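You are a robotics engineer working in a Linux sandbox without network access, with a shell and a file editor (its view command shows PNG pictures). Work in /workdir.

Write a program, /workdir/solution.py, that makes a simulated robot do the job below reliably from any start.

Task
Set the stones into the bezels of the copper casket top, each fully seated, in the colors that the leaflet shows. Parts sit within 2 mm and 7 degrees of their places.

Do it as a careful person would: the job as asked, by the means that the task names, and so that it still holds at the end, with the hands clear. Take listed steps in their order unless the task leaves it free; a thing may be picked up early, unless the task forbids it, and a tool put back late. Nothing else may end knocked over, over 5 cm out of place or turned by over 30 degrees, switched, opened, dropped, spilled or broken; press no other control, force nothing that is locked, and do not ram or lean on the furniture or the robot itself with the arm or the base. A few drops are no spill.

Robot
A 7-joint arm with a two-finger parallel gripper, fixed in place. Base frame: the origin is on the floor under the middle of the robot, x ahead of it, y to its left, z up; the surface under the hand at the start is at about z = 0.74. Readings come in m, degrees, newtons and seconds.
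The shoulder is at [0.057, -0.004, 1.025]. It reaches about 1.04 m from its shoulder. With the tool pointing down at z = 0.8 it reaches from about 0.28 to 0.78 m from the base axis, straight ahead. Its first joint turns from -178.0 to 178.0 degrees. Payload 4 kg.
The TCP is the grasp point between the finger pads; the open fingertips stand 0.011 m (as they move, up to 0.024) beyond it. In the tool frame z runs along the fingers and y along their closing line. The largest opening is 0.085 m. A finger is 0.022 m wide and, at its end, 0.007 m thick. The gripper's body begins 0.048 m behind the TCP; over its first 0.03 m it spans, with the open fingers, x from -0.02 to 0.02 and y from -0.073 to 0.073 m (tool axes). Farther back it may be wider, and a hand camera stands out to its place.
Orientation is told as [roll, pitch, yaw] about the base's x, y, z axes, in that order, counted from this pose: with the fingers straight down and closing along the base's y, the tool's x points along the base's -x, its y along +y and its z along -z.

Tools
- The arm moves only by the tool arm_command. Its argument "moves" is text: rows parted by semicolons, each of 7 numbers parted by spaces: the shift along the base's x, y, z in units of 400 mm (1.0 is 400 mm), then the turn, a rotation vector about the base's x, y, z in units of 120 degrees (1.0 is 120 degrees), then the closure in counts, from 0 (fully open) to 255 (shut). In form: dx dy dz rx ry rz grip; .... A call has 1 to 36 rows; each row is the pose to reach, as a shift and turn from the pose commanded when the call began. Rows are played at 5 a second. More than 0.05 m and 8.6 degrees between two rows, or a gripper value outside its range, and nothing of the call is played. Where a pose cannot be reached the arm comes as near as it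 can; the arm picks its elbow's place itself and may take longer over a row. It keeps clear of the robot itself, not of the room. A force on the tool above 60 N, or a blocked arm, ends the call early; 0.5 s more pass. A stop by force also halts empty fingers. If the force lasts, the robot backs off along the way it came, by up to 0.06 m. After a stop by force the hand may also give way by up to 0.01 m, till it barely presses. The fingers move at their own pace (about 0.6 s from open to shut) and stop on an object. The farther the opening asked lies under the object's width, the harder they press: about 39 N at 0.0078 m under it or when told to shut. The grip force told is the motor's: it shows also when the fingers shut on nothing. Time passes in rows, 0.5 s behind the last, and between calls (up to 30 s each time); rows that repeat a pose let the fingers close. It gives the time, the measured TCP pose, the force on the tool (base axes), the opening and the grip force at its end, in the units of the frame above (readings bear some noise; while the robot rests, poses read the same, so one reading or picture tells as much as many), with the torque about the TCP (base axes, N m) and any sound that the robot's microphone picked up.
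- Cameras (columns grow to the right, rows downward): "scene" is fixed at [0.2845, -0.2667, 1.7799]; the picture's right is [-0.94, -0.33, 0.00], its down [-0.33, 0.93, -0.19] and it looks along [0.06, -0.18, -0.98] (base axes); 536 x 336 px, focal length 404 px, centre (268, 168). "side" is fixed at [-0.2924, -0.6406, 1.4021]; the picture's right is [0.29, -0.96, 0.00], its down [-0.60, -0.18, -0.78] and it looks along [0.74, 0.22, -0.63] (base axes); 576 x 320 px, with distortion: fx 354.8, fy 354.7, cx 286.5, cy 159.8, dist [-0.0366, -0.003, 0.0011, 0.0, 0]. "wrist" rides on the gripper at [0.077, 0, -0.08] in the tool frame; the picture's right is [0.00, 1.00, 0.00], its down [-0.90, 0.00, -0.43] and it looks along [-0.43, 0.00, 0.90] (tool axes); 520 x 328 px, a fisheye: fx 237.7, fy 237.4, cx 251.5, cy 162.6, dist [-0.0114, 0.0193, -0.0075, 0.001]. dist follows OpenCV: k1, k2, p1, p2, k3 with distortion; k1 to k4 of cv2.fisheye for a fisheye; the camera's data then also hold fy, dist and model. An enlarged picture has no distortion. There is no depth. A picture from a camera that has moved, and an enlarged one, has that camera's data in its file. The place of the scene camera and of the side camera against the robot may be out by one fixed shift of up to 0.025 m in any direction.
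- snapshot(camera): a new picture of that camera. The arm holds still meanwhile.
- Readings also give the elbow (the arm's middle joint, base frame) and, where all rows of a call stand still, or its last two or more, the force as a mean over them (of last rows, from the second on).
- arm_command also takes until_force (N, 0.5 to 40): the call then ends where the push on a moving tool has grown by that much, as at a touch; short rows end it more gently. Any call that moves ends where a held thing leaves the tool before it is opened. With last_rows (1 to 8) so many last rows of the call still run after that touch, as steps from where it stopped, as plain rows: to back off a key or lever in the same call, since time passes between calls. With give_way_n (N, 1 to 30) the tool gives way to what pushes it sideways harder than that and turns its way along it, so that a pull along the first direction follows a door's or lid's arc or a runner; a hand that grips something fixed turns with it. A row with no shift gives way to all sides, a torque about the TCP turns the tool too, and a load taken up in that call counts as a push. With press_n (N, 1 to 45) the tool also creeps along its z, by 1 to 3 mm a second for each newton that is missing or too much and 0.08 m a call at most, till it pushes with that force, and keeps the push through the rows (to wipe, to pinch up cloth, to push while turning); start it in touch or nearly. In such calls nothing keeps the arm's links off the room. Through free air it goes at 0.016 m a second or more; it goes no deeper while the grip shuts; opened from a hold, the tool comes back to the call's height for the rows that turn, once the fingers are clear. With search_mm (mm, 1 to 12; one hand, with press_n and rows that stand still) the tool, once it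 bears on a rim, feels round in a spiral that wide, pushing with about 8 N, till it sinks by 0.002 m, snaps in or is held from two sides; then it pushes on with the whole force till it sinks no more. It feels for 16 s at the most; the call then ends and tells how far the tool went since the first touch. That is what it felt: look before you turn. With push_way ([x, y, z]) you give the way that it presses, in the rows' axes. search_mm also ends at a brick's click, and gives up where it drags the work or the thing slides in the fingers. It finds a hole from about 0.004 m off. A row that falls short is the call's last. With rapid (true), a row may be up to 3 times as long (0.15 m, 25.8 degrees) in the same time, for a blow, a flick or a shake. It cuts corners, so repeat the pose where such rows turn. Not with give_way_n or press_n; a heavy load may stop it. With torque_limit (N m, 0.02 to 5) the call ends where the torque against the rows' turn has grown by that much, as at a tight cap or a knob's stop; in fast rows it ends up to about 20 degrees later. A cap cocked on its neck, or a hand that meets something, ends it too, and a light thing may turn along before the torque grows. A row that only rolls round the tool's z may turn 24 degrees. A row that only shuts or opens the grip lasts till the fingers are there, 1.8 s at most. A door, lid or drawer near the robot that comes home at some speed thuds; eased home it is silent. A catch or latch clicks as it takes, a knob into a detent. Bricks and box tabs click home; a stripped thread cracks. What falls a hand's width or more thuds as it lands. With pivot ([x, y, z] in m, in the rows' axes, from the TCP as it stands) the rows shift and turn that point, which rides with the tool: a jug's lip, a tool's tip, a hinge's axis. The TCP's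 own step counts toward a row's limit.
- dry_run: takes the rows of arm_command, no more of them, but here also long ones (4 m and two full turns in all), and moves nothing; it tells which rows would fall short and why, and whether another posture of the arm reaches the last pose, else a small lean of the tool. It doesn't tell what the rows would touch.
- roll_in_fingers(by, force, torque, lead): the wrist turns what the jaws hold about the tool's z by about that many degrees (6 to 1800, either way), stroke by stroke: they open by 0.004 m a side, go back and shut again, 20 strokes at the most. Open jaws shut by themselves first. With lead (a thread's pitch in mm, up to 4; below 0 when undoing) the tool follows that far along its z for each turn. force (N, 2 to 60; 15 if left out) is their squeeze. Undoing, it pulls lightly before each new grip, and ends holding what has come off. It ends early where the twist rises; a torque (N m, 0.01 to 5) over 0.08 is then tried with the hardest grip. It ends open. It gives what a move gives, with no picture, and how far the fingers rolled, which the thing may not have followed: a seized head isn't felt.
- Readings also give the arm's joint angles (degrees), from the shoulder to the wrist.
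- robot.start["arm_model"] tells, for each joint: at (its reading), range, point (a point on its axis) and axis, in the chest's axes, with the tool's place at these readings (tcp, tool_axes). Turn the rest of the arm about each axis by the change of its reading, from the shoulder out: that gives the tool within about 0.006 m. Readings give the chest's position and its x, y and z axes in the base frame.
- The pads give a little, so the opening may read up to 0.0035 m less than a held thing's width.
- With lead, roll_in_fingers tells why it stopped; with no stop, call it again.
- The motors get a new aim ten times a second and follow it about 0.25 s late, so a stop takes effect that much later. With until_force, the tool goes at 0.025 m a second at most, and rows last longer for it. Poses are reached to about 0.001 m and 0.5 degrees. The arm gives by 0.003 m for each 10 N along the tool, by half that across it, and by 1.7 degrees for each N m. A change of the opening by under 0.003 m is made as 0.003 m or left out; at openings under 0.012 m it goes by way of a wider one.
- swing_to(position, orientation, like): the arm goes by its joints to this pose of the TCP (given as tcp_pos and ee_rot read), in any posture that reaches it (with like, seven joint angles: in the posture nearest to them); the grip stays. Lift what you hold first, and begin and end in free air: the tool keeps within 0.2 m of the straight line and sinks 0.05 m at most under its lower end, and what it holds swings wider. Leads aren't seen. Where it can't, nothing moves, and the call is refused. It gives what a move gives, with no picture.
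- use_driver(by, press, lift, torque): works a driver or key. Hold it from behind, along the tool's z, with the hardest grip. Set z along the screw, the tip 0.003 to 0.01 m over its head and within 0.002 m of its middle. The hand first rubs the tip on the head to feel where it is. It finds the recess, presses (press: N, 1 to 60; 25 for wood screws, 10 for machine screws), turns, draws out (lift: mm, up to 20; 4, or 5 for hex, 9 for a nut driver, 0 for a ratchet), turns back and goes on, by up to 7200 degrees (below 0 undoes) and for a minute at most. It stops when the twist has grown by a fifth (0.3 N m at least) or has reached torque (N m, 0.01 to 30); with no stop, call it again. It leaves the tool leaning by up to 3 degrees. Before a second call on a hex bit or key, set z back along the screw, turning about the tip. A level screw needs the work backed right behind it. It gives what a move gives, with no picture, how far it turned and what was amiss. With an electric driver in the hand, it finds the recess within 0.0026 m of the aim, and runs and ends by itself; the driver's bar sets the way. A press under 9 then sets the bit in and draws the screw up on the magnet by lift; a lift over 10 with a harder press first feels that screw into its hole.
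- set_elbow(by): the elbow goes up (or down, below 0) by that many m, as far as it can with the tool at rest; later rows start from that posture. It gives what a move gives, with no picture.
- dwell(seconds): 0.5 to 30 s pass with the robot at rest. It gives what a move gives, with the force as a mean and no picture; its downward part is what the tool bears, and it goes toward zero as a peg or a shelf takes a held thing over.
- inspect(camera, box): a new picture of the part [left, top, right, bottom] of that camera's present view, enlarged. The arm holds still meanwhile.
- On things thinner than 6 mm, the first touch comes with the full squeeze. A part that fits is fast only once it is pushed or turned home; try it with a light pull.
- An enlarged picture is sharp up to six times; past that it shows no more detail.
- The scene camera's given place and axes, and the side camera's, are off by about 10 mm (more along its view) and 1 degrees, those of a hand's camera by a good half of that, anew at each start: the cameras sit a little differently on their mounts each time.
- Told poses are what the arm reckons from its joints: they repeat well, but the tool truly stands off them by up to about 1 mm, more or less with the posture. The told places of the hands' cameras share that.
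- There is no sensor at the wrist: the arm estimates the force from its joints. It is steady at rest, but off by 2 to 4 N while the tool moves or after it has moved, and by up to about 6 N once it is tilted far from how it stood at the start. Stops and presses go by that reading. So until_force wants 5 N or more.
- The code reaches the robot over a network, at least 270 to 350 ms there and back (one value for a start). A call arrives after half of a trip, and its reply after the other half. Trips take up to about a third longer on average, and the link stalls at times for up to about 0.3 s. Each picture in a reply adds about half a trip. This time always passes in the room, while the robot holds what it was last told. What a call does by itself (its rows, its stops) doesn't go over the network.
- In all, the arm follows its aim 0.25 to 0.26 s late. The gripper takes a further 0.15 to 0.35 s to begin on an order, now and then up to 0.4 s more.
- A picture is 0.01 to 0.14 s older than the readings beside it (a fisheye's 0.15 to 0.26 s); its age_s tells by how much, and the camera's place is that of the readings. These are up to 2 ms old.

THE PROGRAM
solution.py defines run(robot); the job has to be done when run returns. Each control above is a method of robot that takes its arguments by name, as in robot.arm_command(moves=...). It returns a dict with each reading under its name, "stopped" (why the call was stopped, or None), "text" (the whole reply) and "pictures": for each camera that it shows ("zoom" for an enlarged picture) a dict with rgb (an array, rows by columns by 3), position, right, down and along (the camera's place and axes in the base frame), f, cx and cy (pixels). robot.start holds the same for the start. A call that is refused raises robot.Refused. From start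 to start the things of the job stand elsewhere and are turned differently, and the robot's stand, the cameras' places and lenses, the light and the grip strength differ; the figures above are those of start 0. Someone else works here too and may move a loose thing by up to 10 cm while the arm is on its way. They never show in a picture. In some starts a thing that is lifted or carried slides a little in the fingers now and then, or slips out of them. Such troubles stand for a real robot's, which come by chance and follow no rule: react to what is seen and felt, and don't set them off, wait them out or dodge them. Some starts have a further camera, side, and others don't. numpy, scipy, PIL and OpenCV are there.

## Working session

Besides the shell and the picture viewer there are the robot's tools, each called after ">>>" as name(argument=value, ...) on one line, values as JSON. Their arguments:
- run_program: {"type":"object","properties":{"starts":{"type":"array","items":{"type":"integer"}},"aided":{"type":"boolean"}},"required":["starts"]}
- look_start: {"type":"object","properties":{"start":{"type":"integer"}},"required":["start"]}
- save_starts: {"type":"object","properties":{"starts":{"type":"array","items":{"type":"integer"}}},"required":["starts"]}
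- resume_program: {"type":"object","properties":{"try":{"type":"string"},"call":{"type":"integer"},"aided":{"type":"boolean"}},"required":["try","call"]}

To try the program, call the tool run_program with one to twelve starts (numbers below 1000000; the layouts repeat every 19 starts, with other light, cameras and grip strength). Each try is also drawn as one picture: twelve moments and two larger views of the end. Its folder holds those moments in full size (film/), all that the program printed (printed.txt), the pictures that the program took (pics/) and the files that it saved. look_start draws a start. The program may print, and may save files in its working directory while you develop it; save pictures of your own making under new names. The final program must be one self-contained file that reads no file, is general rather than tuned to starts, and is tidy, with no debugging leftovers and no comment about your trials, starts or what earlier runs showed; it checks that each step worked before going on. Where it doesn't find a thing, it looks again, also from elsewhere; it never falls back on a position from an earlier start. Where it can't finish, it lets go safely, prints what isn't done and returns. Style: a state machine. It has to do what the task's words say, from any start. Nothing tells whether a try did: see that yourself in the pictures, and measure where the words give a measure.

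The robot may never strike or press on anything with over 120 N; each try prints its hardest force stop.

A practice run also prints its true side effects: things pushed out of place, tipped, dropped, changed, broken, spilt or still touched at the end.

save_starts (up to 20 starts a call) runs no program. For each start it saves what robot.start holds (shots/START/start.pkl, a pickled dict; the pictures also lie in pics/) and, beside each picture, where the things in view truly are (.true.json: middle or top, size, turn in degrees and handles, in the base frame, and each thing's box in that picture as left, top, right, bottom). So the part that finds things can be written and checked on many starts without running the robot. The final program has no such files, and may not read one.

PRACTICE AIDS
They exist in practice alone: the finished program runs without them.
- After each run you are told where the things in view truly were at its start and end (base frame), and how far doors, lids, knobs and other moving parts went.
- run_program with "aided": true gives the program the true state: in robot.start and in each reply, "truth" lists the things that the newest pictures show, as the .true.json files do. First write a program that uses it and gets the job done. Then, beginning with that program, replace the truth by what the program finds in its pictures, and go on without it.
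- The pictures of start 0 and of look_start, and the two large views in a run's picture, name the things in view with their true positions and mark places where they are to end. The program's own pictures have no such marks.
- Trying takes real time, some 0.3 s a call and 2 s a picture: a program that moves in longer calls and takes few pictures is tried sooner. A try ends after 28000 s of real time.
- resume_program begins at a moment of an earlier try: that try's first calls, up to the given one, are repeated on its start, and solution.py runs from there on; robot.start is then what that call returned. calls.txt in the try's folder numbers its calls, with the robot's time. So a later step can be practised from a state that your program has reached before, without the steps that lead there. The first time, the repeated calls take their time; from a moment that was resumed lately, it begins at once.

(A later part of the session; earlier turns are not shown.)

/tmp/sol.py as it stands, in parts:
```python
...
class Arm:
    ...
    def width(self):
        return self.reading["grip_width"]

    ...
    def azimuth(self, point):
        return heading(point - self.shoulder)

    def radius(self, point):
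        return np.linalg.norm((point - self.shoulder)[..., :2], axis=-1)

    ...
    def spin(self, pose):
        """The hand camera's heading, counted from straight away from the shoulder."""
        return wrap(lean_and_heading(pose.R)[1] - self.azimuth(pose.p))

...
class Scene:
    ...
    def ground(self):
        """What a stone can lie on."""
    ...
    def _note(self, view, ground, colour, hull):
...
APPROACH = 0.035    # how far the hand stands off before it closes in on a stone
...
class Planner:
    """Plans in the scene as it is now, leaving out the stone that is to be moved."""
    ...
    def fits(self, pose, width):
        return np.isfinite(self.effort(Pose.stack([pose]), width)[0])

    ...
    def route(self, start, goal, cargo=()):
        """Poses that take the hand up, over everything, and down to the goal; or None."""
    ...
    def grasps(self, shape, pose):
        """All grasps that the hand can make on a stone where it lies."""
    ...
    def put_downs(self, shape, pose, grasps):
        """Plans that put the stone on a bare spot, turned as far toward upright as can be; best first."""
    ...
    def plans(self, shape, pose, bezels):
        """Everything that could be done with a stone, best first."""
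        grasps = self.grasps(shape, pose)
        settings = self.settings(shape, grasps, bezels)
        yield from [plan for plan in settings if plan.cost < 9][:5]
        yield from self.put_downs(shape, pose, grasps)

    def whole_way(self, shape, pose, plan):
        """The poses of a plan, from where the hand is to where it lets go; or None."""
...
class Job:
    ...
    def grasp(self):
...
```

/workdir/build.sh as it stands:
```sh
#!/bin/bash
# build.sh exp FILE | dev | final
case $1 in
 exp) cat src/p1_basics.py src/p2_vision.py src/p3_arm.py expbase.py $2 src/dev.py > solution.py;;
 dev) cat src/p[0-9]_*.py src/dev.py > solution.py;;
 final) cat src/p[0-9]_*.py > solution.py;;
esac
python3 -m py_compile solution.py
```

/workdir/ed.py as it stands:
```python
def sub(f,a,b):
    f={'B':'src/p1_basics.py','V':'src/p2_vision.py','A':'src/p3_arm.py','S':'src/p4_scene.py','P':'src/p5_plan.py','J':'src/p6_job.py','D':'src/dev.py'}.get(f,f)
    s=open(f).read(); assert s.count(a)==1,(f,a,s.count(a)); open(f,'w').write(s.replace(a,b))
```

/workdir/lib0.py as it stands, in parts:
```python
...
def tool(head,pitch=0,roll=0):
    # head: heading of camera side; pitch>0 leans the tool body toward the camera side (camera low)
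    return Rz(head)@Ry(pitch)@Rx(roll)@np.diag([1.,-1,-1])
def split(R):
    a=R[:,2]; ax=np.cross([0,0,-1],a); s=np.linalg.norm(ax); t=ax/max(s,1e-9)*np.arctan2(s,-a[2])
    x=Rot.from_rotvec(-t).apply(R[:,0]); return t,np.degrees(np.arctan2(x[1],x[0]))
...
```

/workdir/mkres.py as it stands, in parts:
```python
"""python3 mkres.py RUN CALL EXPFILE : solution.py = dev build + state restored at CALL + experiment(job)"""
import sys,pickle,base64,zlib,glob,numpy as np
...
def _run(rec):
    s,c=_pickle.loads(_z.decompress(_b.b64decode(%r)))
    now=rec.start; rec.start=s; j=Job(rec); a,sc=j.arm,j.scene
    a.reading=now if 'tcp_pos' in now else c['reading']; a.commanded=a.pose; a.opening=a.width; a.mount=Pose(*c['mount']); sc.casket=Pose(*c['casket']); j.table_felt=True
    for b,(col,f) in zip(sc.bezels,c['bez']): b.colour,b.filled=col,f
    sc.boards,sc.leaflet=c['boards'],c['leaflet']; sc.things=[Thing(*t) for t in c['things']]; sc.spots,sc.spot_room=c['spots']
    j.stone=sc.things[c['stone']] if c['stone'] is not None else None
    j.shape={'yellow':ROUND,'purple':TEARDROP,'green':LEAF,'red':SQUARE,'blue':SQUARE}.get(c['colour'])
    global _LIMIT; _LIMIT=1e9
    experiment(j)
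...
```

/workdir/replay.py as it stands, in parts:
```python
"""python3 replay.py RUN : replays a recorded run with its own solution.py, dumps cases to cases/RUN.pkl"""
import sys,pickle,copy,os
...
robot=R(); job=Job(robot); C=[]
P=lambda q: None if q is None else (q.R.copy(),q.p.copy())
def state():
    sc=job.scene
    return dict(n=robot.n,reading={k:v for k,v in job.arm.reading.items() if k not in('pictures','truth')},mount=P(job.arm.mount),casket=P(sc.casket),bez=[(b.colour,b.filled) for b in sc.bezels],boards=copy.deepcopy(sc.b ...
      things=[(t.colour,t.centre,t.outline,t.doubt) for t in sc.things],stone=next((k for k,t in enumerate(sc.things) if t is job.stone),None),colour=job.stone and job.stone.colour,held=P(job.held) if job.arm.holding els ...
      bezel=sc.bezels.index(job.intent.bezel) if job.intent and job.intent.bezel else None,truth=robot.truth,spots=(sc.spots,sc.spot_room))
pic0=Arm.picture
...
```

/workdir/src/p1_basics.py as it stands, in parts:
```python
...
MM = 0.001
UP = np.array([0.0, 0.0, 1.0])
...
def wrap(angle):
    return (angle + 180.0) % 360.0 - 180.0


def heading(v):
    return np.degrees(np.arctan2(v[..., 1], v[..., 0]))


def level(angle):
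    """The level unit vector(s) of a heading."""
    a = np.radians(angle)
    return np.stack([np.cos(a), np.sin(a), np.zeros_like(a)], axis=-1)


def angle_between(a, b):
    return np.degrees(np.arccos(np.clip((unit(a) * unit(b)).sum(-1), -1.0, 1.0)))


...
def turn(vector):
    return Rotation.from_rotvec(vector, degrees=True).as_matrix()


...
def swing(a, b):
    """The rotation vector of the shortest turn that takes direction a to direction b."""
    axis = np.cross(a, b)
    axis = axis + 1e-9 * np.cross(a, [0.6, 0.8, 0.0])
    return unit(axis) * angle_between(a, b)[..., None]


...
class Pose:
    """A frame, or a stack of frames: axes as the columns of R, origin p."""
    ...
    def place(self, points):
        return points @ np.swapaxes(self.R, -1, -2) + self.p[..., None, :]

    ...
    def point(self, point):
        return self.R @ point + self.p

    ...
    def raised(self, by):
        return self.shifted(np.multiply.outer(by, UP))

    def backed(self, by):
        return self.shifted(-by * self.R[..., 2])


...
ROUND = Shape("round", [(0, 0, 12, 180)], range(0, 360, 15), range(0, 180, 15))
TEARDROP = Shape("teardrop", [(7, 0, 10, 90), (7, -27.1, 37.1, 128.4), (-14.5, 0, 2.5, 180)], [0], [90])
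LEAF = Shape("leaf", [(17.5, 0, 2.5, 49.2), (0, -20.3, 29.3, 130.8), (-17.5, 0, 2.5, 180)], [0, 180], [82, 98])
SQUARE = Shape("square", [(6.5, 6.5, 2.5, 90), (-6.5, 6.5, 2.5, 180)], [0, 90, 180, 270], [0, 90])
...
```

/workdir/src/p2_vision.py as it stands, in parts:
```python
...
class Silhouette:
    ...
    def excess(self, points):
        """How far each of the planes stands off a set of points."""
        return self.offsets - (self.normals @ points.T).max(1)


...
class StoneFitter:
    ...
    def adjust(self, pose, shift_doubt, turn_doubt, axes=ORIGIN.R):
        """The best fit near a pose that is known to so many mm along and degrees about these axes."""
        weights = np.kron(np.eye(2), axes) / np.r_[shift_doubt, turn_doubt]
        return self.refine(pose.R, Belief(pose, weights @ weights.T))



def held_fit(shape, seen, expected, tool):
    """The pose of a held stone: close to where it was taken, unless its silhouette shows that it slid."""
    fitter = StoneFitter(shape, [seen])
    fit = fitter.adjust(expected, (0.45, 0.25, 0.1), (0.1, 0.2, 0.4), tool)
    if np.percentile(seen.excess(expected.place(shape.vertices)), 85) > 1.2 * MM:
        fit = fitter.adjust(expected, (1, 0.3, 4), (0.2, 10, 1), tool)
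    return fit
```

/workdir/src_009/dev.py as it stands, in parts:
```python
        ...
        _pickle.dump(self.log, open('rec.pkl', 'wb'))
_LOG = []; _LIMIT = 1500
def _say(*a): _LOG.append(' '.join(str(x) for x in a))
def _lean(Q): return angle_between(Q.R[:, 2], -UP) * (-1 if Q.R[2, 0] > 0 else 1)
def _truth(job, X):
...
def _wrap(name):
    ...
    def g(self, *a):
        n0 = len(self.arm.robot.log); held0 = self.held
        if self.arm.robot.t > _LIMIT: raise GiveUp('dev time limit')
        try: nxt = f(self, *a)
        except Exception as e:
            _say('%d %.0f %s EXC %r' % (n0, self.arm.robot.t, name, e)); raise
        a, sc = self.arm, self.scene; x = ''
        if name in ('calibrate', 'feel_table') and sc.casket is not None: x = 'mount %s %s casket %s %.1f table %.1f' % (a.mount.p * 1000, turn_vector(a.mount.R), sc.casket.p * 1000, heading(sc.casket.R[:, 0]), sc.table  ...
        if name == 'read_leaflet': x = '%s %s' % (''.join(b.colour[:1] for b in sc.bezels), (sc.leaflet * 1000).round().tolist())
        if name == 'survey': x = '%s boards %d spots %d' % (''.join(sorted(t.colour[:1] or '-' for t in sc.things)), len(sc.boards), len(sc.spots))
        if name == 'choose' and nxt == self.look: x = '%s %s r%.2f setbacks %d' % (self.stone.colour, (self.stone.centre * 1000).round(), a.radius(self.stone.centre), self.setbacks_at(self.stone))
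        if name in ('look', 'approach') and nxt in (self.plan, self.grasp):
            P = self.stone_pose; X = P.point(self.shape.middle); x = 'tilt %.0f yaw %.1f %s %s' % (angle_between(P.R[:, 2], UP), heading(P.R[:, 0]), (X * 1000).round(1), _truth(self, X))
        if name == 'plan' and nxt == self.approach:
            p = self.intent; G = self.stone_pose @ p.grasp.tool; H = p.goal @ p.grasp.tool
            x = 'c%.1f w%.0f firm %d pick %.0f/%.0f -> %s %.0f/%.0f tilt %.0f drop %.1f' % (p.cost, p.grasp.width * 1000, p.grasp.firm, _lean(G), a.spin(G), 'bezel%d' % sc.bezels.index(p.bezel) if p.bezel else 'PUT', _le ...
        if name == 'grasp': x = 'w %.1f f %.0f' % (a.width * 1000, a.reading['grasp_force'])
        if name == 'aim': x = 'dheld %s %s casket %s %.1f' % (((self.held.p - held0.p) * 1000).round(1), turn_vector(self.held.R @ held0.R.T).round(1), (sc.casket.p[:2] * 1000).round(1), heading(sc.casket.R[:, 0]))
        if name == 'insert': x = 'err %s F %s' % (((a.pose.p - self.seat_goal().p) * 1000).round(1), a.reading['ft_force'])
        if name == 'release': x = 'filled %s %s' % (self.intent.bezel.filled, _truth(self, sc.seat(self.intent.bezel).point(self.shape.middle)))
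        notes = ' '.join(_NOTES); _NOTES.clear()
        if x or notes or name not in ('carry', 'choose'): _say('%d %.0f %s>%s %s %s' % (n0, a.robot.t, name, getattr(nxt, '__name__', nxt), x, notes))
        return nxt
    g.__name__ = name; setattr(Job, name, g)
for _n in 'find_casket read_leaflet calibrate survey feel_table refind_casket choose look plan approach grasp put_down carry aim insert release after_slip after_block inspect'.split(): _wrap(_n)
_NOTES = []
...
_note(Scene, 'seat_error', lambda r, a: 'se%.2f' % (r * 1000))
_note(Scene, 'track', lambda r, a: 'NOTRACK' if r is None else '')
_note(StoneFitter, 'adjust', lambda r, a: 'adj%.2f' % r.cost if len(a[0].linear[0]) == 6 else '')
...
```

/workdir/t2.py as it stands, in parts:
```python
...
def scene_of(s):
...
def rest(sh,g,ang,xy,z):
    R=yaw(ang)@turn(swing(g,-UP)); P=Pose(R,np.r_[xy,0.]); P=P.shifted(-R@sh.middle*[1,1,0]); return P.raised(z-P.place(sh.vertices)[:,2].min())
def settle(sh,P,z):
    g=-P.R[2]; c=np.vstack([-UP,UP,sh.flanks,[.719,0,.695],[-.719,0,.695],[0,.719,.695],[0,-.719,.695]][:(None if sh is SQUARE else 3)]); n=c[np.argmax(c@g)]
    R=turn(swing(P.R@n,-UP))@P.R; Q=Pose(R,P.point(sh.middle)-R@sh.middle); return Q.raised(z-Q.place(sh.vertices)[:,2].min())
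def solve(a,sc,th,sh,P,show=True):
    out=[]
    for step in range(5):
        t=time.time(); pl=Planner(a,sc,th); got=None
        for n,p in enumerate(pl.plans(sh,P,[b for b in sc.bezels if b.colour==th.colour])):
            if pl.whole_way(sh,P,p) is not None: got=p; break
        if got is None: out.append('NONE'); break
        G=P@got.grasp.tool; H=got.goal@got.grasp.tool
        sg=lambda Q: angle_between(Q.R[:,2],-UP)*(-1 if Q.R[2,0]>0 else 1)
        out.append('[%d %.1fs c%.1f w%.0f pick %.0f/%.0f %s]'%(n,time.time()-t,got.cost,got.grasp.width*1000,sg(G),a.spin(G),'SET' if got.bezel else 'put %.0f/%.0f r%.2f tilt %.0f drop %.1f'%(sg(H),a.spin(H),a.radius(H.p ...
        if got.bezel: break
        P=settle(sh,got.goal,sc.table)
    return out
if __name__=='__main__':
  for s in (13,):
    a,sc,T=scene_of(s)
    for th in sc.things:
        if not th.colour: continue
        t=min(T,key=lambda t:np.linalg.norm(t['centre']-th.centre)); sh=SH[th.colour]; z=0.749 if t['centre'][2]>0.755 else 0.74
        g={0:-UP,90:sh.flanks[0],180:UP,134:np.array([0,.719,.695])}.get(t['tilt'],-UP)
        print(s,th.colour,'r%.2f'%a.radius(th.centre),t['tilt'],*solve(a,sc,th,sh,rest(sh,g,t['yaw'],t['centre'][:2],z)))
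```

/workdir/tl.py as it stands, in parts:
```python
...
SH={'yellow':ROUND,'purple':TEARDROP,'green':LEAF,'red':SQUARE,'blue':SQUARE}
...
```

```bash
cd /workdir && python3 - <<'E'
from ed import sub
sub('V','''        fit = fitter.adjust(expected, (1, 0.3, 4), (0.2, 10, 1), tool)
''','''        fit = fitter.adjust(expected, (0.6, 0.25, 4), (0.1, 1.5, 0.6), tool)
''')
sub('D',"insert release after_slip","insert release press after_slip")
sub('D','''def _lean(Q): return angle_between(Q.R[:, 2], -UP) * (-1 if Q.R[2, 0] > 0 else 1)''','''def _lean(Q): return np.degrees(np.arctan2(-Q.R[2, 0], -Q.R[2, 2]))
def _roll(Q): return np.degrees(np.arcsin(Q.R[2, 1]))''')
sub('D',"""x = 'c%.1f w%.0f firm %d pick %.0f/%.0f -> %s %.0f/%.0f tilt %.0f drop %.1f' % (p.cost, p.grasp.width * 1000, p.grasp.firm, _lean(G), a.spin(G), 'bezel%d' % sc.bezels.index(p.bezel) if p.bezel else 'PUT', _lean(H), a.spin(H),""","""x = 'c%.1f w%.0f firm %d pick %.0f,%.0f/%.0f -> %s %.0f,%.0f/%.0f tilt %.0f drop %.1f' % (p.cost, p.grasp.width * 1000, p.grasp.firm, _lean(G), _roll(G), a.spin(G), 'bezel%d' % sc.bezels.index(p.bezel) if p.bezel else 'PUT', _lean(H), _roll(H), a.spin(H),""")
sub('D',"_note(Scene, 'track',","""_note(Arm, 'wriggle', lambda r, a: 'WRIGGLE ' + a[0].reading['text'][:300].replace('\\n', ' '))
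_note(Arm, 'straighten', lambda r, a: 'STRAIGHTEN %s' % a[0].reading['joint angles'])
_hf = held_fit
def held_fit(shape, seen, expected, tool):
    _NOTES.append('out%.2f' % (1000 * np.percentile(seen.excess(expected.place(shape.vertices)), 85))); return _hf(shape, seen, expected, tool)
_note(Scene, 'track',""")
sub('D',"_LIMIT = 1500","_LIMIT = 1800")
sub('tl.py',"sc.spots,sc.spot_room=c['spots']","sc.spots,sc.spot_room=c['spots']; sc.top=c.get('top',np.float32([[-2e3,-2e3],[2e3,-2e3],[2e3,2e3],[-2e3,2e3]]))")
sub('mkres.py',"sc.spots,sc.spot_room=c['spots']","sc.spots,sc.spot_room=c['spots']; sc.top=c.get('top',np.float32([[-2e3,-2e3],[2e3,-2e3],[2e3,2e3],[-2e3,2e3]]))")
sub('replay.py',"truth=robot.truth,","truth=robot.truth,top=getattr(sc,'top',None),")
s=open('t2.py').read()
a=s.index('def settle'); b=s.index('def solve')
s=s[:a]+'''SIDE={LEAF:level(82.),TEARDROP:level(108.),SQUARE:level(90.),ROUND:level(90.)}
def settle(sh,P,z):
    g=-P.R[2]; t=angle_between(g,-UP)
    if t<43: n=-UP
    elif t<115:
        c=level(np.array({LEAF:[82,98,-82,-98],TEARDROP:[108,-108],SQUARE:[0,90,180,270],ROUND:np.arange(0,360,10)}[sh],float)); n=c[np.argmax(c@g)]
    elif sh is SQUARE and t<155: c=np.array([[.719,0,.695],[-.719,0,.695],[0,.719,.695],[0,-.719,.695]]); n=c[np.argmax(c@g)]
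    else: n=UP
    R=turn(swing(P.R@n,-UP))@P.R; Q=Pose(R,P.point(sh.middle)-R@sh.middle); return Q.raised(z-Q.place(sh.vertices)[:,2].min())
'''+s[b:]
s=s.replace("sg=lambda Q: angle_between(Q.R[:,2],-UP)*(-1 if Q.R[2,0]>0 else 1)","sg=lambda Q: '%.0f,%.0f'%(np.degrees(np.arctan2(-Q.R[2,0],-Q.R[2,2])),np.degrees(np.arcsin(Q.R[2,1])))").replace("pick %.0f/","pick %s/").replace("put %.0f/","put %s/")
s=s.replace("pl.plans(sh,P,[b for b in sc.bezels if b.colour==th.colour])","pl.plans(sh,P,[b for b in sc.bezels if b.colour==th.colour and angle_between(P.R[:,2],UP)<8])")
a=s.index("if __name__")
s=s[:a]+'''if __name__=='__main__':
    rng=np.random.default_rng(int(sys.argv[2])); a,sc,T=scene_of(int(sys.argv[1])); seen=set()
    for th in sc.things:
        if not th.colour: continue
        t=min(T,key=lambda t:np.linalg.norm(t['centre']-th.centre)); sh=SH[th.colour]; z=0.749 if t['centre'][2]>0.755 else 0.74
        tilt=rng.choice([90,180,134] if sh is SQUARE else [90,180])
        g={0:-UP,90:SIDE[sh],180:UP,134:np.array([0,.719,.695])}[tilt]
        print(th.colour,'r%.2f'%a.radius(th.centre),tilt,*solve(a,sc,th,sh,rest(sh,g,t['yaw'],t['centre'][:2],z)),flush=True)
'''
open('t2.py','w').write(s)
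E
./build.sh dev && (python3 t2.py 13 0 > /tmp/o1 2>&1 & python3 t2.py 0 1 > /tmp/o2 2>&1; wait; cat /tmp/o1 /tmp/o2)
```

```text
yellow r0.57 180 [0 2.0s c22.6 w24 pick 30,0/-69 put -60,0/3 r0.63 tilt 90 drop 1.1] [0 1.0s c14.1 w24 pick 8,0/3 put -60,-0/3 r0.64 tilt 23 drop 1.1] [0 1.1s c1.0 w24 pick -0,-0/93 SET]
purple r0.75 180 [0 0.7s c24.1 w20 pick -60,-0/-58 put 30,0/48 r0.39 tilt 90 drop 1.1] [0 0.4s c16.0 w17 pick 8,-0/-40 put -0,50/-102 r0.37 tilt 40 drop 7.2] [0 0.4s c1.0 w20 pick 0,-0/-76 SET]
green r0.61 180 [0 1.0s c25.2 w18 pick 30,0/123 put -60,0/5 r0.61 tilt 90 drop 1.1] [0 0.3s c16.1 w17 pick -8,0/-86 put 0,-50/-9 r0.63 tilt 40 drop 7.2] [0 0.6s c1.2 w18 pick 0,-0/13 SET]
green r0.69 90 [0 0.4s c18.7 w17 pick -0,0/61 put -0,-50/-15 r0.36 tilt 40 drop 6.6] [0 0.6s c1.2 w18 pick 0,-0/-2 SET]
blue r0.67 90 [0 1.0s c16.9 w17 pick 7,-0/89 put 0,-50/29 r0.37 tilt 40 drop 7.2] [0 0.5s c1.1 w18 pick -0,0/110 SET]
red r0.65 90 [0 1.2s c14.9 w18 pick 22,0/83 put -60,0/3 r0.63 tilt 8 drop 1.2] [0 0.4s c1.1 w18 pick -0,-0/3 SET]
purple r0.42 90 [0 0.4s c16.9 w17 pick -0,0/59 put -0,50/-58 r0.37 tilt 40 drop 6.6] [0 0.3s c1.0 w20 pick -0,-0/104 SET]
purple r0.79 90 NONE
green r0.45 90 [0 0.5s c17.3 w40 pick 7,-8/-43 put -60,0/5 r0.61 tilt 23 drop 2.7] [0 0.5s c1.2 w18 pick 0,-0/-78 SET]
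red r0.68 134 [1 0.7s c22.0 w18 pick 37,0/-157 put -60,0/5 r0.60 tilt 38 drop 5.1] [0 0.5s c1.1 w18 pick -0,-0/4 SET]
purple r0.45 180 [0 1.0s c24.1 w20 pick 30,0/-53 put -60,0/-0 r0.60 tilt 90 drop 1.8] [0 0.3s c16.2 w17 pick -7,-0/-91 put 0,-50/-90 r0.60 tilt 40 drop 7.2] [0 0.3s c1.1 w20 pick 0,-0/-65 SET]
purple r0.73 180 [0 0.6s c25.3 w20 pick 30,-0/-159 put -60,0/3 r0.63 tilt 90 drop 1.1] [0 0.3s c16.2 w17 pick 7,-0/-87 put 0,-50/-87 r0.63 tilt 40 drop 7.2] [0 0.2s c1.1 w20 pick 0,0/-112 SET]
green r0.38 180 [0 0.3s c24.9 w18 pick 30,-0/22 put -60,0/-0 r0.60 tilt 90 drop 1.1] [0 0.3s c16.1 w17 pick 8,-0/-90 put 0,-50/-29 r0.61 tilt 40 drop 7.2] [0 0.2s c1.2 w18 pick -0,-0/-38 SET]
blue r0.46 180 [0 0.7s c22.9 w18 pick 30,0/-33 put -60,0/-0 r0.60 tilt 90 drop 1.1] [0 0.6s c14.3 w18 pick 8,0/-0 put -60,0/-0 r0.60 tilt 23 drop 2.2] [0 0.3s c1.1 w18 pick -0,-0/90 SET]
yellow r0.69 90 [0 0.8s c14.8 w24 pick -0,0/-68 put -60,0/2 r0.63 tilt 30 drop 1.4] [0 1.1s c1.0 w24 pick 0,-0/-73 SET]
purple r0.73 180 [0 0.8s c25.6 w20 pick 30,-0/155 put -60,0/4 r0.63 tilt 90 drop 1.1] [0 0.4s c16.2 w17 pick 7,0/-86 put 0,-50/-86 r0.64 tilt 40 drop 7.2] [0 0.6s c1.1 w20 pick 0,0/-111 SET]
green r0.54 180 [0 0.9s c24.8 w18 pick 30,-0/-40 put -60,0/2 r0.63 tilt 90 drop 1.1] [0 0.4s c16.1 w17 pick 8,-0/-88 put 0,-50/-88 r0.64 tilt 40 drop 7.2] [0 0.6s c1.1 w18 pick 0,0/-96 SET]
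green r0.59 180 [0 0.9s c24.7 w18 pick 30,-0/64 put -60,0/4 r0.63 tilt 90 drop 1.1] [0 0.3s c16.1 w17 pick 8,0/-86 put 0,-50/-25 r0.65 tilt 40 drop 7.2] [0 0.6s c1.1 w18 pick 0,0/-33 SET]
green r0.69 90 [0 0.3s c16.4 w17 pick -7,0/-63 put -0,-50/-27 r0.65 tilt 40 drop 7.2] [0 0.6s c1.1 w18 pick -0,0/-5 SET]
blue r0.69 90 [0 1.0s c13.7 w18 pick 30,0/104 put -60,0/2 r0.63 tilt 0 drop 1.3] [0 0.4s c1.0 w18 pick 0,0/2 SET]
red r0.62 134 [0 0.7s c18.2 w18 pick 37,0/-126 put -60,0/2 r0.63 tilt 38 drop 1.2] [0 0.5s c1.0 w18 pick -0,-0/2 SET]
red r0.64 134 [1 0.7s c20.0 w18 pick 37,0/-139 put -60,0/4 r0.63 tilt 38 drop 1.2] [0 0.4s c1.0 w18 pick -0,-0/4 SET]
purple r0.65 90 NONE
purple r0.79 90 NONE
green r0.69 180 [0 0.7s c25.4 w40 pick -60,-0/61 put 30,0/-96 r0.44 tilt 90 drop 1.1] [0 0.3s c15.9 w17 pick 8,-0/-7 put 0,-50/39 r0.46 tilt 40 drop 7.2] [0 0.3s c1.1 w18 pick 0,0/30 SET]
purple r0.40 90 [0 0.4s c16.5 w17 pick -0,0/-23 put 0,50/-90 r0.37 tilt 40 drop 6.6] [0 0.3s c1.1 w20 pick -0,-0/71 SET]
purple r0.70 90 [0 0.4s c16.4 w17 pick -7,0/-24 put 0,50/92 r0.64 tilt 40 drop 7.2] [0 0.6s c1.1 w20 pick -0,-0/67 SET]
blue r0.45 134 [0 0.7s c18.1 w18 pick 37,0/-55 put -60,0/-1 r0.60 tilt 38 drop 1.2] [0 0.6s c1.0 w18 pick -0,-0/-1 SET]
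```

```bash
cd /workdir && cat > t8.py <<'E'
exec(open('t2.py').read().split("if __name__")[0])
a,sc,T=scene_of(0)
for th in sc.things:
    if th.colour!='purple' or not any(abs(a.radius(th.centre)-r)<0.008 for r in (0.65,0.79)): continue
    t=min(T,key=lambda t:np.linalg.norm(t['centre']-th.centre)); sh=SH[th.colour]; z=0.749 if t['centre'][2]>0.755 else 0.74
    P=rest(sh,SIDE[sh],t['yaw'],t['centre'][:2],z); pl=Planner(a,sc,th); G=pl.grasps(sh,P)
    print('r%.2f'%a.radius(th.centre),'up heading rel',wrap(heading(P.R[:,2])-a.azimuth(P.p)),'near',sorted(round(np.linalg.norm(o.centre-th.centre)*1000) for o in sc.things)[1:4],z)
    for g in G: print('  axis',g.tool.R[0,:,1].round(2),'w%.0f'%(g.width[0]*1000),g.firm[0],len(g.cost),g.cost.min().round(1))
    for n,p in enumerate(pl.put_downs(sh,P,G)):
        Q=P@p.grasp.tool; print('  ',n,p.cost.round(1),p.grasp.width,pl.whole_way(sh,P,p) is not None, pl.route(a.pose,Q.backed(APPROACH)) is None, pl.fits(Q.backed(APPROACH),p.grasp.width))
        if n>5: break
E
python3 t8.py
```

```text
r0.65 up heading rel 56.15527674824136 near [63, 82, 169] 0.74
r0.79 up heading rel 8.869937603936904 near [109, 138, 169] 0.74
```

```bash
cd /workdir && python3 - <<'E'
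from ed import sub
sub('P','''    contacts = [shape.skin[reach > reach.max() - 0.2 * MM], shape.skin[reach < reach.min() + 0.2 * MM]]
''','')
sub('P','''    if upended:
        crown = max(contacts, key=lambda c: c[0, 2])
        contacts = [crown, crown * [1, 1, 0]]
    firm, width, middle = across or lengthwise or upended, np.ptp(reach), np.mean([c.mean(0) for c in contacts], axis=0)
''','''    firm, width = across or lengthwise or upended, np.ptp(reach)
    contacts = [shape.skin[reach > reach.max() - 0.2 * MM], shape.skin[reach < reach.min() + 0.2 * MM]]
    if upended:
        crown = max(contacts, key=lambda c: c[0, 2])
        contacts = [crown, crown * [1, 1, 0]]
    elif not firm:
        # Taken askew, a stone turns about its middle until it lies flat against the pads.
        contacts = [(shape.middle + axis * (end - axis @ shape.middle))[None] for end in (reach.max(), reach.min())]
    middle = np.mean([c.mean(0) for c in contacts], axis=0)
''')
sub('P','''    extra_width = max(width - 2 * shape.half[1], 0)
    risk = 2.5 if lengthwise else 0.0 if firm else 1.0 + extra_width / 0.006
''','''    jumpy = not firm and shape.half[0] > shape.half[1] + MM and abs(axis[0]) > 0.8
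    risk = 2.5 if lengthwise else 0.0 if firm else 1.5 + max(width - 2 * shape.half[1], 0) / 0.006
''')
sub('P',"& (askew < 0.62) & (firm or extra_width < 0.012)]","& (askew < 0.62) & (not jumpy)]")
E
cat >> t8.py <<'E'
    rel=sc.ground(); k=((P.p[:2]-rel.corner)/rel.CELL).astype(int); print(((rel.heights[k[1]-24:k[1]+25:4,k[0]-24:k[0]+25:4]-sc.table)*1000).round().astype(int))
E
python3 t8.py
```

```text
r0.65 up heading rel 56.15527674824136 near [63, 82, 169] 0.74
  axis [-0.25 -0.08 -0.97] w22 False 65 4.7
   0 25.2 0.021955476315652447 True False True
   1 25.4 0.021955476315652447 True False True
   2 25.4 0.021955476315652447 True False True
   3 25.5 0.021955476315652447 True False True
   4 25.7 0.021955476315652447 True False True
   5 25.8 0.021955476315652447 True False True
   6 26.0 0.021955476315652447 True False True
[[0 0 0 0 0 0 0 0 0 0 0 0 0]
 [0 0 0 0 0 0 0 0 0 0 0 0 0]
 [0 0 0 0 0 0 0 0 0 0 0 0 0]
 [0 0 0 0 0 0 0 0 0 0 0 0 9]
 [0 0 0 0 0 0 0 0 0 0 0 9 9]
 [0 0 0 0 0 0 0 0 0 0 9 9 9]
 [0 0 0 0 0 0 0 0 0 9 9 9 9]
 [0 0 0 0 0 0 0 0 9 9 9 9 9]
 [0 0 0 0 0 0 0 9 9 9 9 9 9]
 [0 0 0 0 0 0 9 9 9 9 9 9 9]
 [0 0 0 0 0 9 9 9 9 9 9 9 9]
 [0 0 0 0 9 9 9 9 9 9 9 9 9]
 [0 0 0 0 0 9 9 9 9 9 9 9 9]]
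r0.79 up heading rel 8.869937603936904 near [109, 138, 169] 0.74
  axis [ 0.48  0.15 -0.87] w27 False 13 6.0
   0 27.2 0.027355436246786408 True False True
   1 27.3 0.027355436246786408 True False True
   2 27.5 0.027355436246786408 True False True
   3 27.6 0.027355436246786408 True False True
   4 28.1 0.027355436246786408 True False True
   5 28.2 0.027355436246786408 True False True
   6 28.6 0.027355436246786408 True False True
[[0 0 0 0 0 0 0 0 0 0 0 0 0]
 [0 0 0 0 0 0 0 0 0 0 0 0 0]
 [0 0 0 0 0 0 0 0 0 0 0 0 0]
 [0 0 0 0 0 0 0 0 0 0 0 0 0]
 [0 0 0 0 0 0 0 0 0 9 0 0 0]
 [0 0 0 0 0 0 0 0 9 9 9 0 0]
 [0 0 0 0 0 0 0 9 9 9 9 9 0]
 [0 0 0 0 0 0 9 9 9 9 9 9 9]
 [0 0 0 0 0 9 9 9 9 9 9 9 9]
 [0 0 0 0 9 9 9 9 9 9 9 9 9]
 [0 0 0 9 9 9 9 9 9 9 9 9 9]
 [0 0 9 9 9 9 9 9 9 9 9 9 9]
 [0 9 9 9 9 9 9 9 9 9 9 9 9]]
```

```bash
cd /workdir && ./build.sh dev && python3 -m pyflakes solution.py 2>/dev/null | head
```

```text
(no output)
```

>>> run_program(starts=[13,35,37,31], aided=true)

```text
start 13: the program ran to its end; ended at 1018 s after 597 calls; force stops 0; side effects: none; picture: runs/015_start13/film.png
truly, at the start (base frame, m): copper casket top middle [0.425, -0.422, 0.753], turned -137.0 degrees; yellow round cabochon middle [0.555, -0.285, 0.757], turned 124.0 degrees; purple teardrop cabochon middle [0.744, -0.255, 0.757], turned -106.0 degrees; purple teardrop cabochon middle [0.235, -0.774, 0.749], turned 156.0 degrees; purple teardrop cabochon middle [0.498, -0.101, 0.748], turned -173.0 degrees; purple teardrop cabochon middle [0.287, -0.717, 0.757], turned -56.0 degrees; purple teardrop cabochon middle [0.13, -0.418, 0.748], turned 141.0 degrees; green leaf cabochon middle [0.102, -0.448, 0.748], turned 149.0 degrees; green leaf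 cabochon middle [0.416, -0.142, 0.748], turned 66.0 degrees; green leaf cabochon middle [0.692, -0.279, 0.757], turned 46.0 degrees; green leaf cabochon middle [0.315, -0.554, 0.757], turned -40.0 degrees; red square cabochon middle [0.663, -0.251, 0.757], turned -29.0 degrees; blue square cabochon middle [0.516, -0.044, 0.748], turned -146.0 degrees; red square cabochon middle [0.133, -0.68, 0.749], turned 29.0 degrees; blue square cabochon middle [0.602, -0.397, 0.748], turned 53.0 degrees; cabochon board middle [0.649, -0.25, 0.744], turned -135.0 degrees
truly, at the end (base frame, m): copper casket top middle [0.425, -0.422, 0.753], turned -137.0 degrees; yellow round cabochon middle [0.426, -0.422, 0.769], turned 78.0 degrees; purple teardrop cabochon middle [0.456, -0.455, 0.769], turned -47.0 degrees; purple teardrop cabochon middle [0.405, -0.461, 0.769], turned -120.0 degrees; purple teardrop cabochon middle [0.383, -0.413, 0.769], turned 169.0 degrees; purple teardrop cabochon middle [0.466, -0.404, 0.769], turned 25.0 degrees; purple teardrop cabochon middle [0.421, -0.379, 0.769], turned 97.0 degrees; green leaf cabochon middle [0.479, -0.342, 0.769], turned 68.0 degrees; green leaf cabochon middle [0.342, -0.468, 0.769], turned -161.0 degrees; green leaf cabochon middle [0.374, -0.503, 0.769], turned 68.0 degrees; green leaf cabochon middle [0.511, -0.378, 0.769], turned 18.0 degrees; red square cabochon middle [0.454, -0.308, 0.769], turned -48.0 degrees; blue square cabochon middle [0.543, -0.405, 0.769], turned 133.0 degrees; red square cabochon middle [0.309, -0.44, 0.769], turned -138.0 degrees; blue square cabochon middle [0.399, -0.538, 0.769], turned -138.0 degrees; black square cabochon middle [0.251, -0.519, 0.757], turned -25.0 degrees

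start 35: the program ran to its end; ended at 647 s after 367 calls; force stops 0; side effects: none; picture: runs/015_start35/film.png
truly, at the start (base frame, m): copper casket top middle [0.376, -0.392, 0.753], turned 132.0 degrees; yellow round cabochon middle [0.754, -0.213, 0.757], turned -70.0 degrees; purple teardrop cabochon middle [0.747, -0.333, 0.749], turned -109.0 degrees; purple teardrop cabochon middle [0.293, -0.681, 0.757], turned -34.0 degrees; purple teardrop cabochon middle [0.42, -0.135, 0.748], turned 153.0 degrees; purple teardrop cabochon middle [0.191, -0.63, 0.757], turned 4.0 degrees; purple teardrop cabochon middle [0.079, -0.506, 0.748], turned 163.0 degrees; green leaf cabochon middle [0.152, -0.472, 0.748], turned 1.0 degrees; green leaf cabochon middle [0.631, -0.108, 0.757], turned 50.0 degrees; green leaf cabochon middle [0.68, -0.273, 0.757], turned 88.0 degrees; green leaf cabochon middle [0.276, -0.723, 0.757], turned -53.0 degrees; red square cabochon middle [0.568, -0.329, 0.749], turned -144.0 degrees; blue square cabochon middle [0.447, -0.173, 0.748], turned -83.0 degrees; red square cabochon middle [0.299, -0.547, 0.757], turned -100.0 degrees; blue square cabochon middle [0.66, -0.183, 0.757], turned -149.0 degrees; cabochon board middle [0.639, -0.23, 0.744], turned -136.0 degrees
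truly, at the end (base frame, m): copper casket top middle [0.376, -0.392, 0.753], turned 132.0 degrees; yellow round cabochon middle [0.375, -0.393, 0.769], turned -119.0 degrees; purple teardrop cabochon middle [0.384, -0.35, 0.769], turned 78.0 degrees; purple teardrop cabochon middle [0.342, -0.423, 0.769], turned -138.0 degrees; purple teardrop cabochon middle [0.336, -0.371, 0.769], turned 150.0 degrees; purple teardrop cabochon middle [0.418, -0.388, 0.769], turned 6.0 degrees; purple teardrop cabochon middle [0.392, -0.434, 0.769], turned -66.0 degrees; green leaf cabochon middle [0.419, -0.478, 0.769], turned 107.0 degrees; green leaf cabochon middle [0.295, -0.34, 0.769], turned -23.0 degrees; green leaf cabochon middle [0.33, -0.308, 0.769], turned 107.0 degrees; green leaf cabochon middle [0.455, -0.446, 0.769], turned -23.0 degrees; red square cabochon middle [0.489, -0.422, 0.769], turned -47.0 degrees; blue square cabochon middle [0.26, -0.364, 0.769], turned -137.0 degrees; red square cabochon middle [0.359, -0.276, 0.769], turned 42.0 degrees; blue square cabochon middle [0.391, -0.51, 0.769], turned 42.0 degrees; black square cabochon middle [0.248, -0.523, 0.757], turned -23.0 degrees

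start 37: the program ran to its end; ended at 742 s after 422 calls; force stops 0; side effects: none; picture: runs/015_start37/film.png
truly, at the start (base frame, m): copper casket top middle [0.597, -0.076, 0.753], turned -93.0 degrees; yellow round cabochon middle [0.711, 0.11, 0.757], turned 98.0 degrees; purple teardrop cabochon middle [0.607, 0.271, 0.757], turned 85.0 degrees; purple teardrop cabochon middle [0.57, -0.383, 0.757], turned -57.0 degrees; purple teardrop cabochon middle [0.429, 0.23, 0.748], turned -150.0 degrees; purple teardrop cabochon middle [0.739, -0.402, 0.749], turned 66.0 degrees; purple teardrop cabochon middle [0.563, -0.498, 0.748], turned 19.0 degrees; green leaf cabochon middle [0.39, -0.288, 0.748], turned -45.0 degrees; green leaf cabochon middle [0.515, 0.17, 0.757], turned 101.0 degrees; green leaf cabochon middle [0.624, 0.214, 0.757], turned 8.0 degrees; green leaf cabochon middle [0.668, -0.351, 0.757], turned 39.0 degrees; red square cabochon middle [0.684, 0.164, 0.757], turned 99.0 degrees; blue square cabochon middle [0.471, 0.291, 0.748], turned 170.0 degrees; red square cabochon middle [0.605, -0.325, 0.757], turned -175.0 degrees; blue square cabochon middle [0.565, 0.219, 0.757], turned -69.0 degrees; black square cabochon middle [0.545, -0.294, 0.757], turned 22.0 degrees
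truly, at the end (base frame, m): copper casket top middle [0.597, -0.076, 0.753], turned -93.0 degrees; yellow round cabochon middle [0.598, -0.076, 0.769], turned 155.0 degrees; purple teardrop cabochon middle [0.642, -0.078, 0.769], turned -2.0 degrees; purple teardrop cabochon middle [0.61, -0.119, 0.769], turned -75.0 degrees; purple teardrop cabochon middle [0.562, -0.1, 0.769], turned -146.0 degrees; purple teardrop cabochon middle [0.564, -0.049, 0.769], turned 142.0 degrees; purple teardrop cabochon middle [0.614, -0.035, 0.769], turned 69.0 degrees; green leaf cabochon middle [0.57, -0.168, 0.769], turned 63.0 degrees; green leaf cabochon middle [0.618, -0.171, 0.769], turned -68.0 degrees; green leaf cabochon middle [0.579, 0.017, 0.769], turned -67.0 degrees; green leaf cabochon middle [0.627, 0.016, 0.769], turned 63.0 degrees; red square cabochon middle [0.528, -0.171, 0.769], turned -3.0 degrees; blue square cabochon middle [0.659, -0.178, 0.769], turned 87.0 degrees; red square cabochon middle [0.537, 0.025, 0.769], turned -93.0 degrees; blue square cabochon middle [0.669, 0.018, 0.769], turned -93.0 degrees; black square cabochon middle [0.545, -0.294, 0.757], turned 22.0 degrees

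start 31: the program ran to its end; ended at 794 s after 460 calls; force stops 0; side effects: none; picture: runs/015_start31/film.png
truly, at the start (base frame, m): copper casket top middle [0.354, -0.493, 0.753], turned -130.0 degrees; yellow round cabochon middle [0.535, -0.319, 0.757], turned 48.0 degrees; purple teardrop cabochon middle [0.663, -0.359, 0.757], turned -49.0 degrees; purple teardrop cabochon middle [0.271, -0.778, 0.757], turned -138.0 degrees; purple teardrop cabochon middle [0.413, -0.286, 0.748], turned 52.0 degrees; purple teardrop cabochon middle [0.173, -0.81, 0.757], turned -155.0 degrees; purple teardrop cabochon middle [0.09, -0.477, 0.748], turned 84.0 degrees; green leaf cabochon middle [0.102, -0.699, 0.757], turned -176.0 degrees; green leaf cabochon middle [0.473, -0.143, 0.748], turned -2.0 degrees; green leaf cabochon middle [0.552, -0.445, 0.757], turned 15.0 degrees; green leaf cabochon middle [0.208, -0.711, 0.757], turned 104.0 degrees; red square cabochon middle [0.724, -0.287, 0.749], turned -43.0 degrees; blue square cabochon middle [0.358, -0.232, 0.748], turned 44.0 degrees; red square cabochon middle [0.156, -0.728, 0.757], turned 68.0 degrees; blue square cabochon middle [0.664, -0.24, 0.749], turned 14.0 degrees; black square cabochon middle [0.213, -0.629, 0.757], turned -23.0 degrees
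truly, at the end (base frame, m): copper casket top middle [0.354, -0.493, 0.753], turned -130.0 degrees; yellow round cabochon middle [0.355, -0.494, 0.769], turned -81.0 degrees; purple teardrop cabochon middle [0.311, -0.491, 0.769], turned 176.0 degrees; purple teardrop cabochon middle [0.339, -0.535, 0.769], turned -113.0 degrees; purple teardrop cabochon middle [0.389, -0.523, 0.769], turned -40.0 degrees; purple teardrop cabochon middle [0.392, -0.471, 0.769], turned 32.0 degrees; purple teardrop cabochon middle [0.344, -0.451, 0.769], turned 103.0 degrees; green leaf cabochon middle [0.277, -0.55, 0.769], turned 25.0 degrees; green leaf cabochon middle [0.434, -0.439, 0.769], turned 25.0 degrees; green leaf cabochon middle [0.314, -0.581, 0.769], turned -105.0 degrees; green leaf cabochon middle [0.397, -0.408, 0.769], turned 75.0 degrees; red square cabochon middle [0.368, -0.377, 0.769], turned -40.0 degrees; blue square cabochon middle [0.469, -0.462, 0.769], turned 50.0 degrees; red square cabochon middle [0.242, -0.526, 0.769], turned 139.0 degrees; blue square cabochon middle [0.342, -0.611, 0.769], turned -129.0 degrees; black square cabochon middle [0.213, -0.629, 0.757], turned -23.0 degrees
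```

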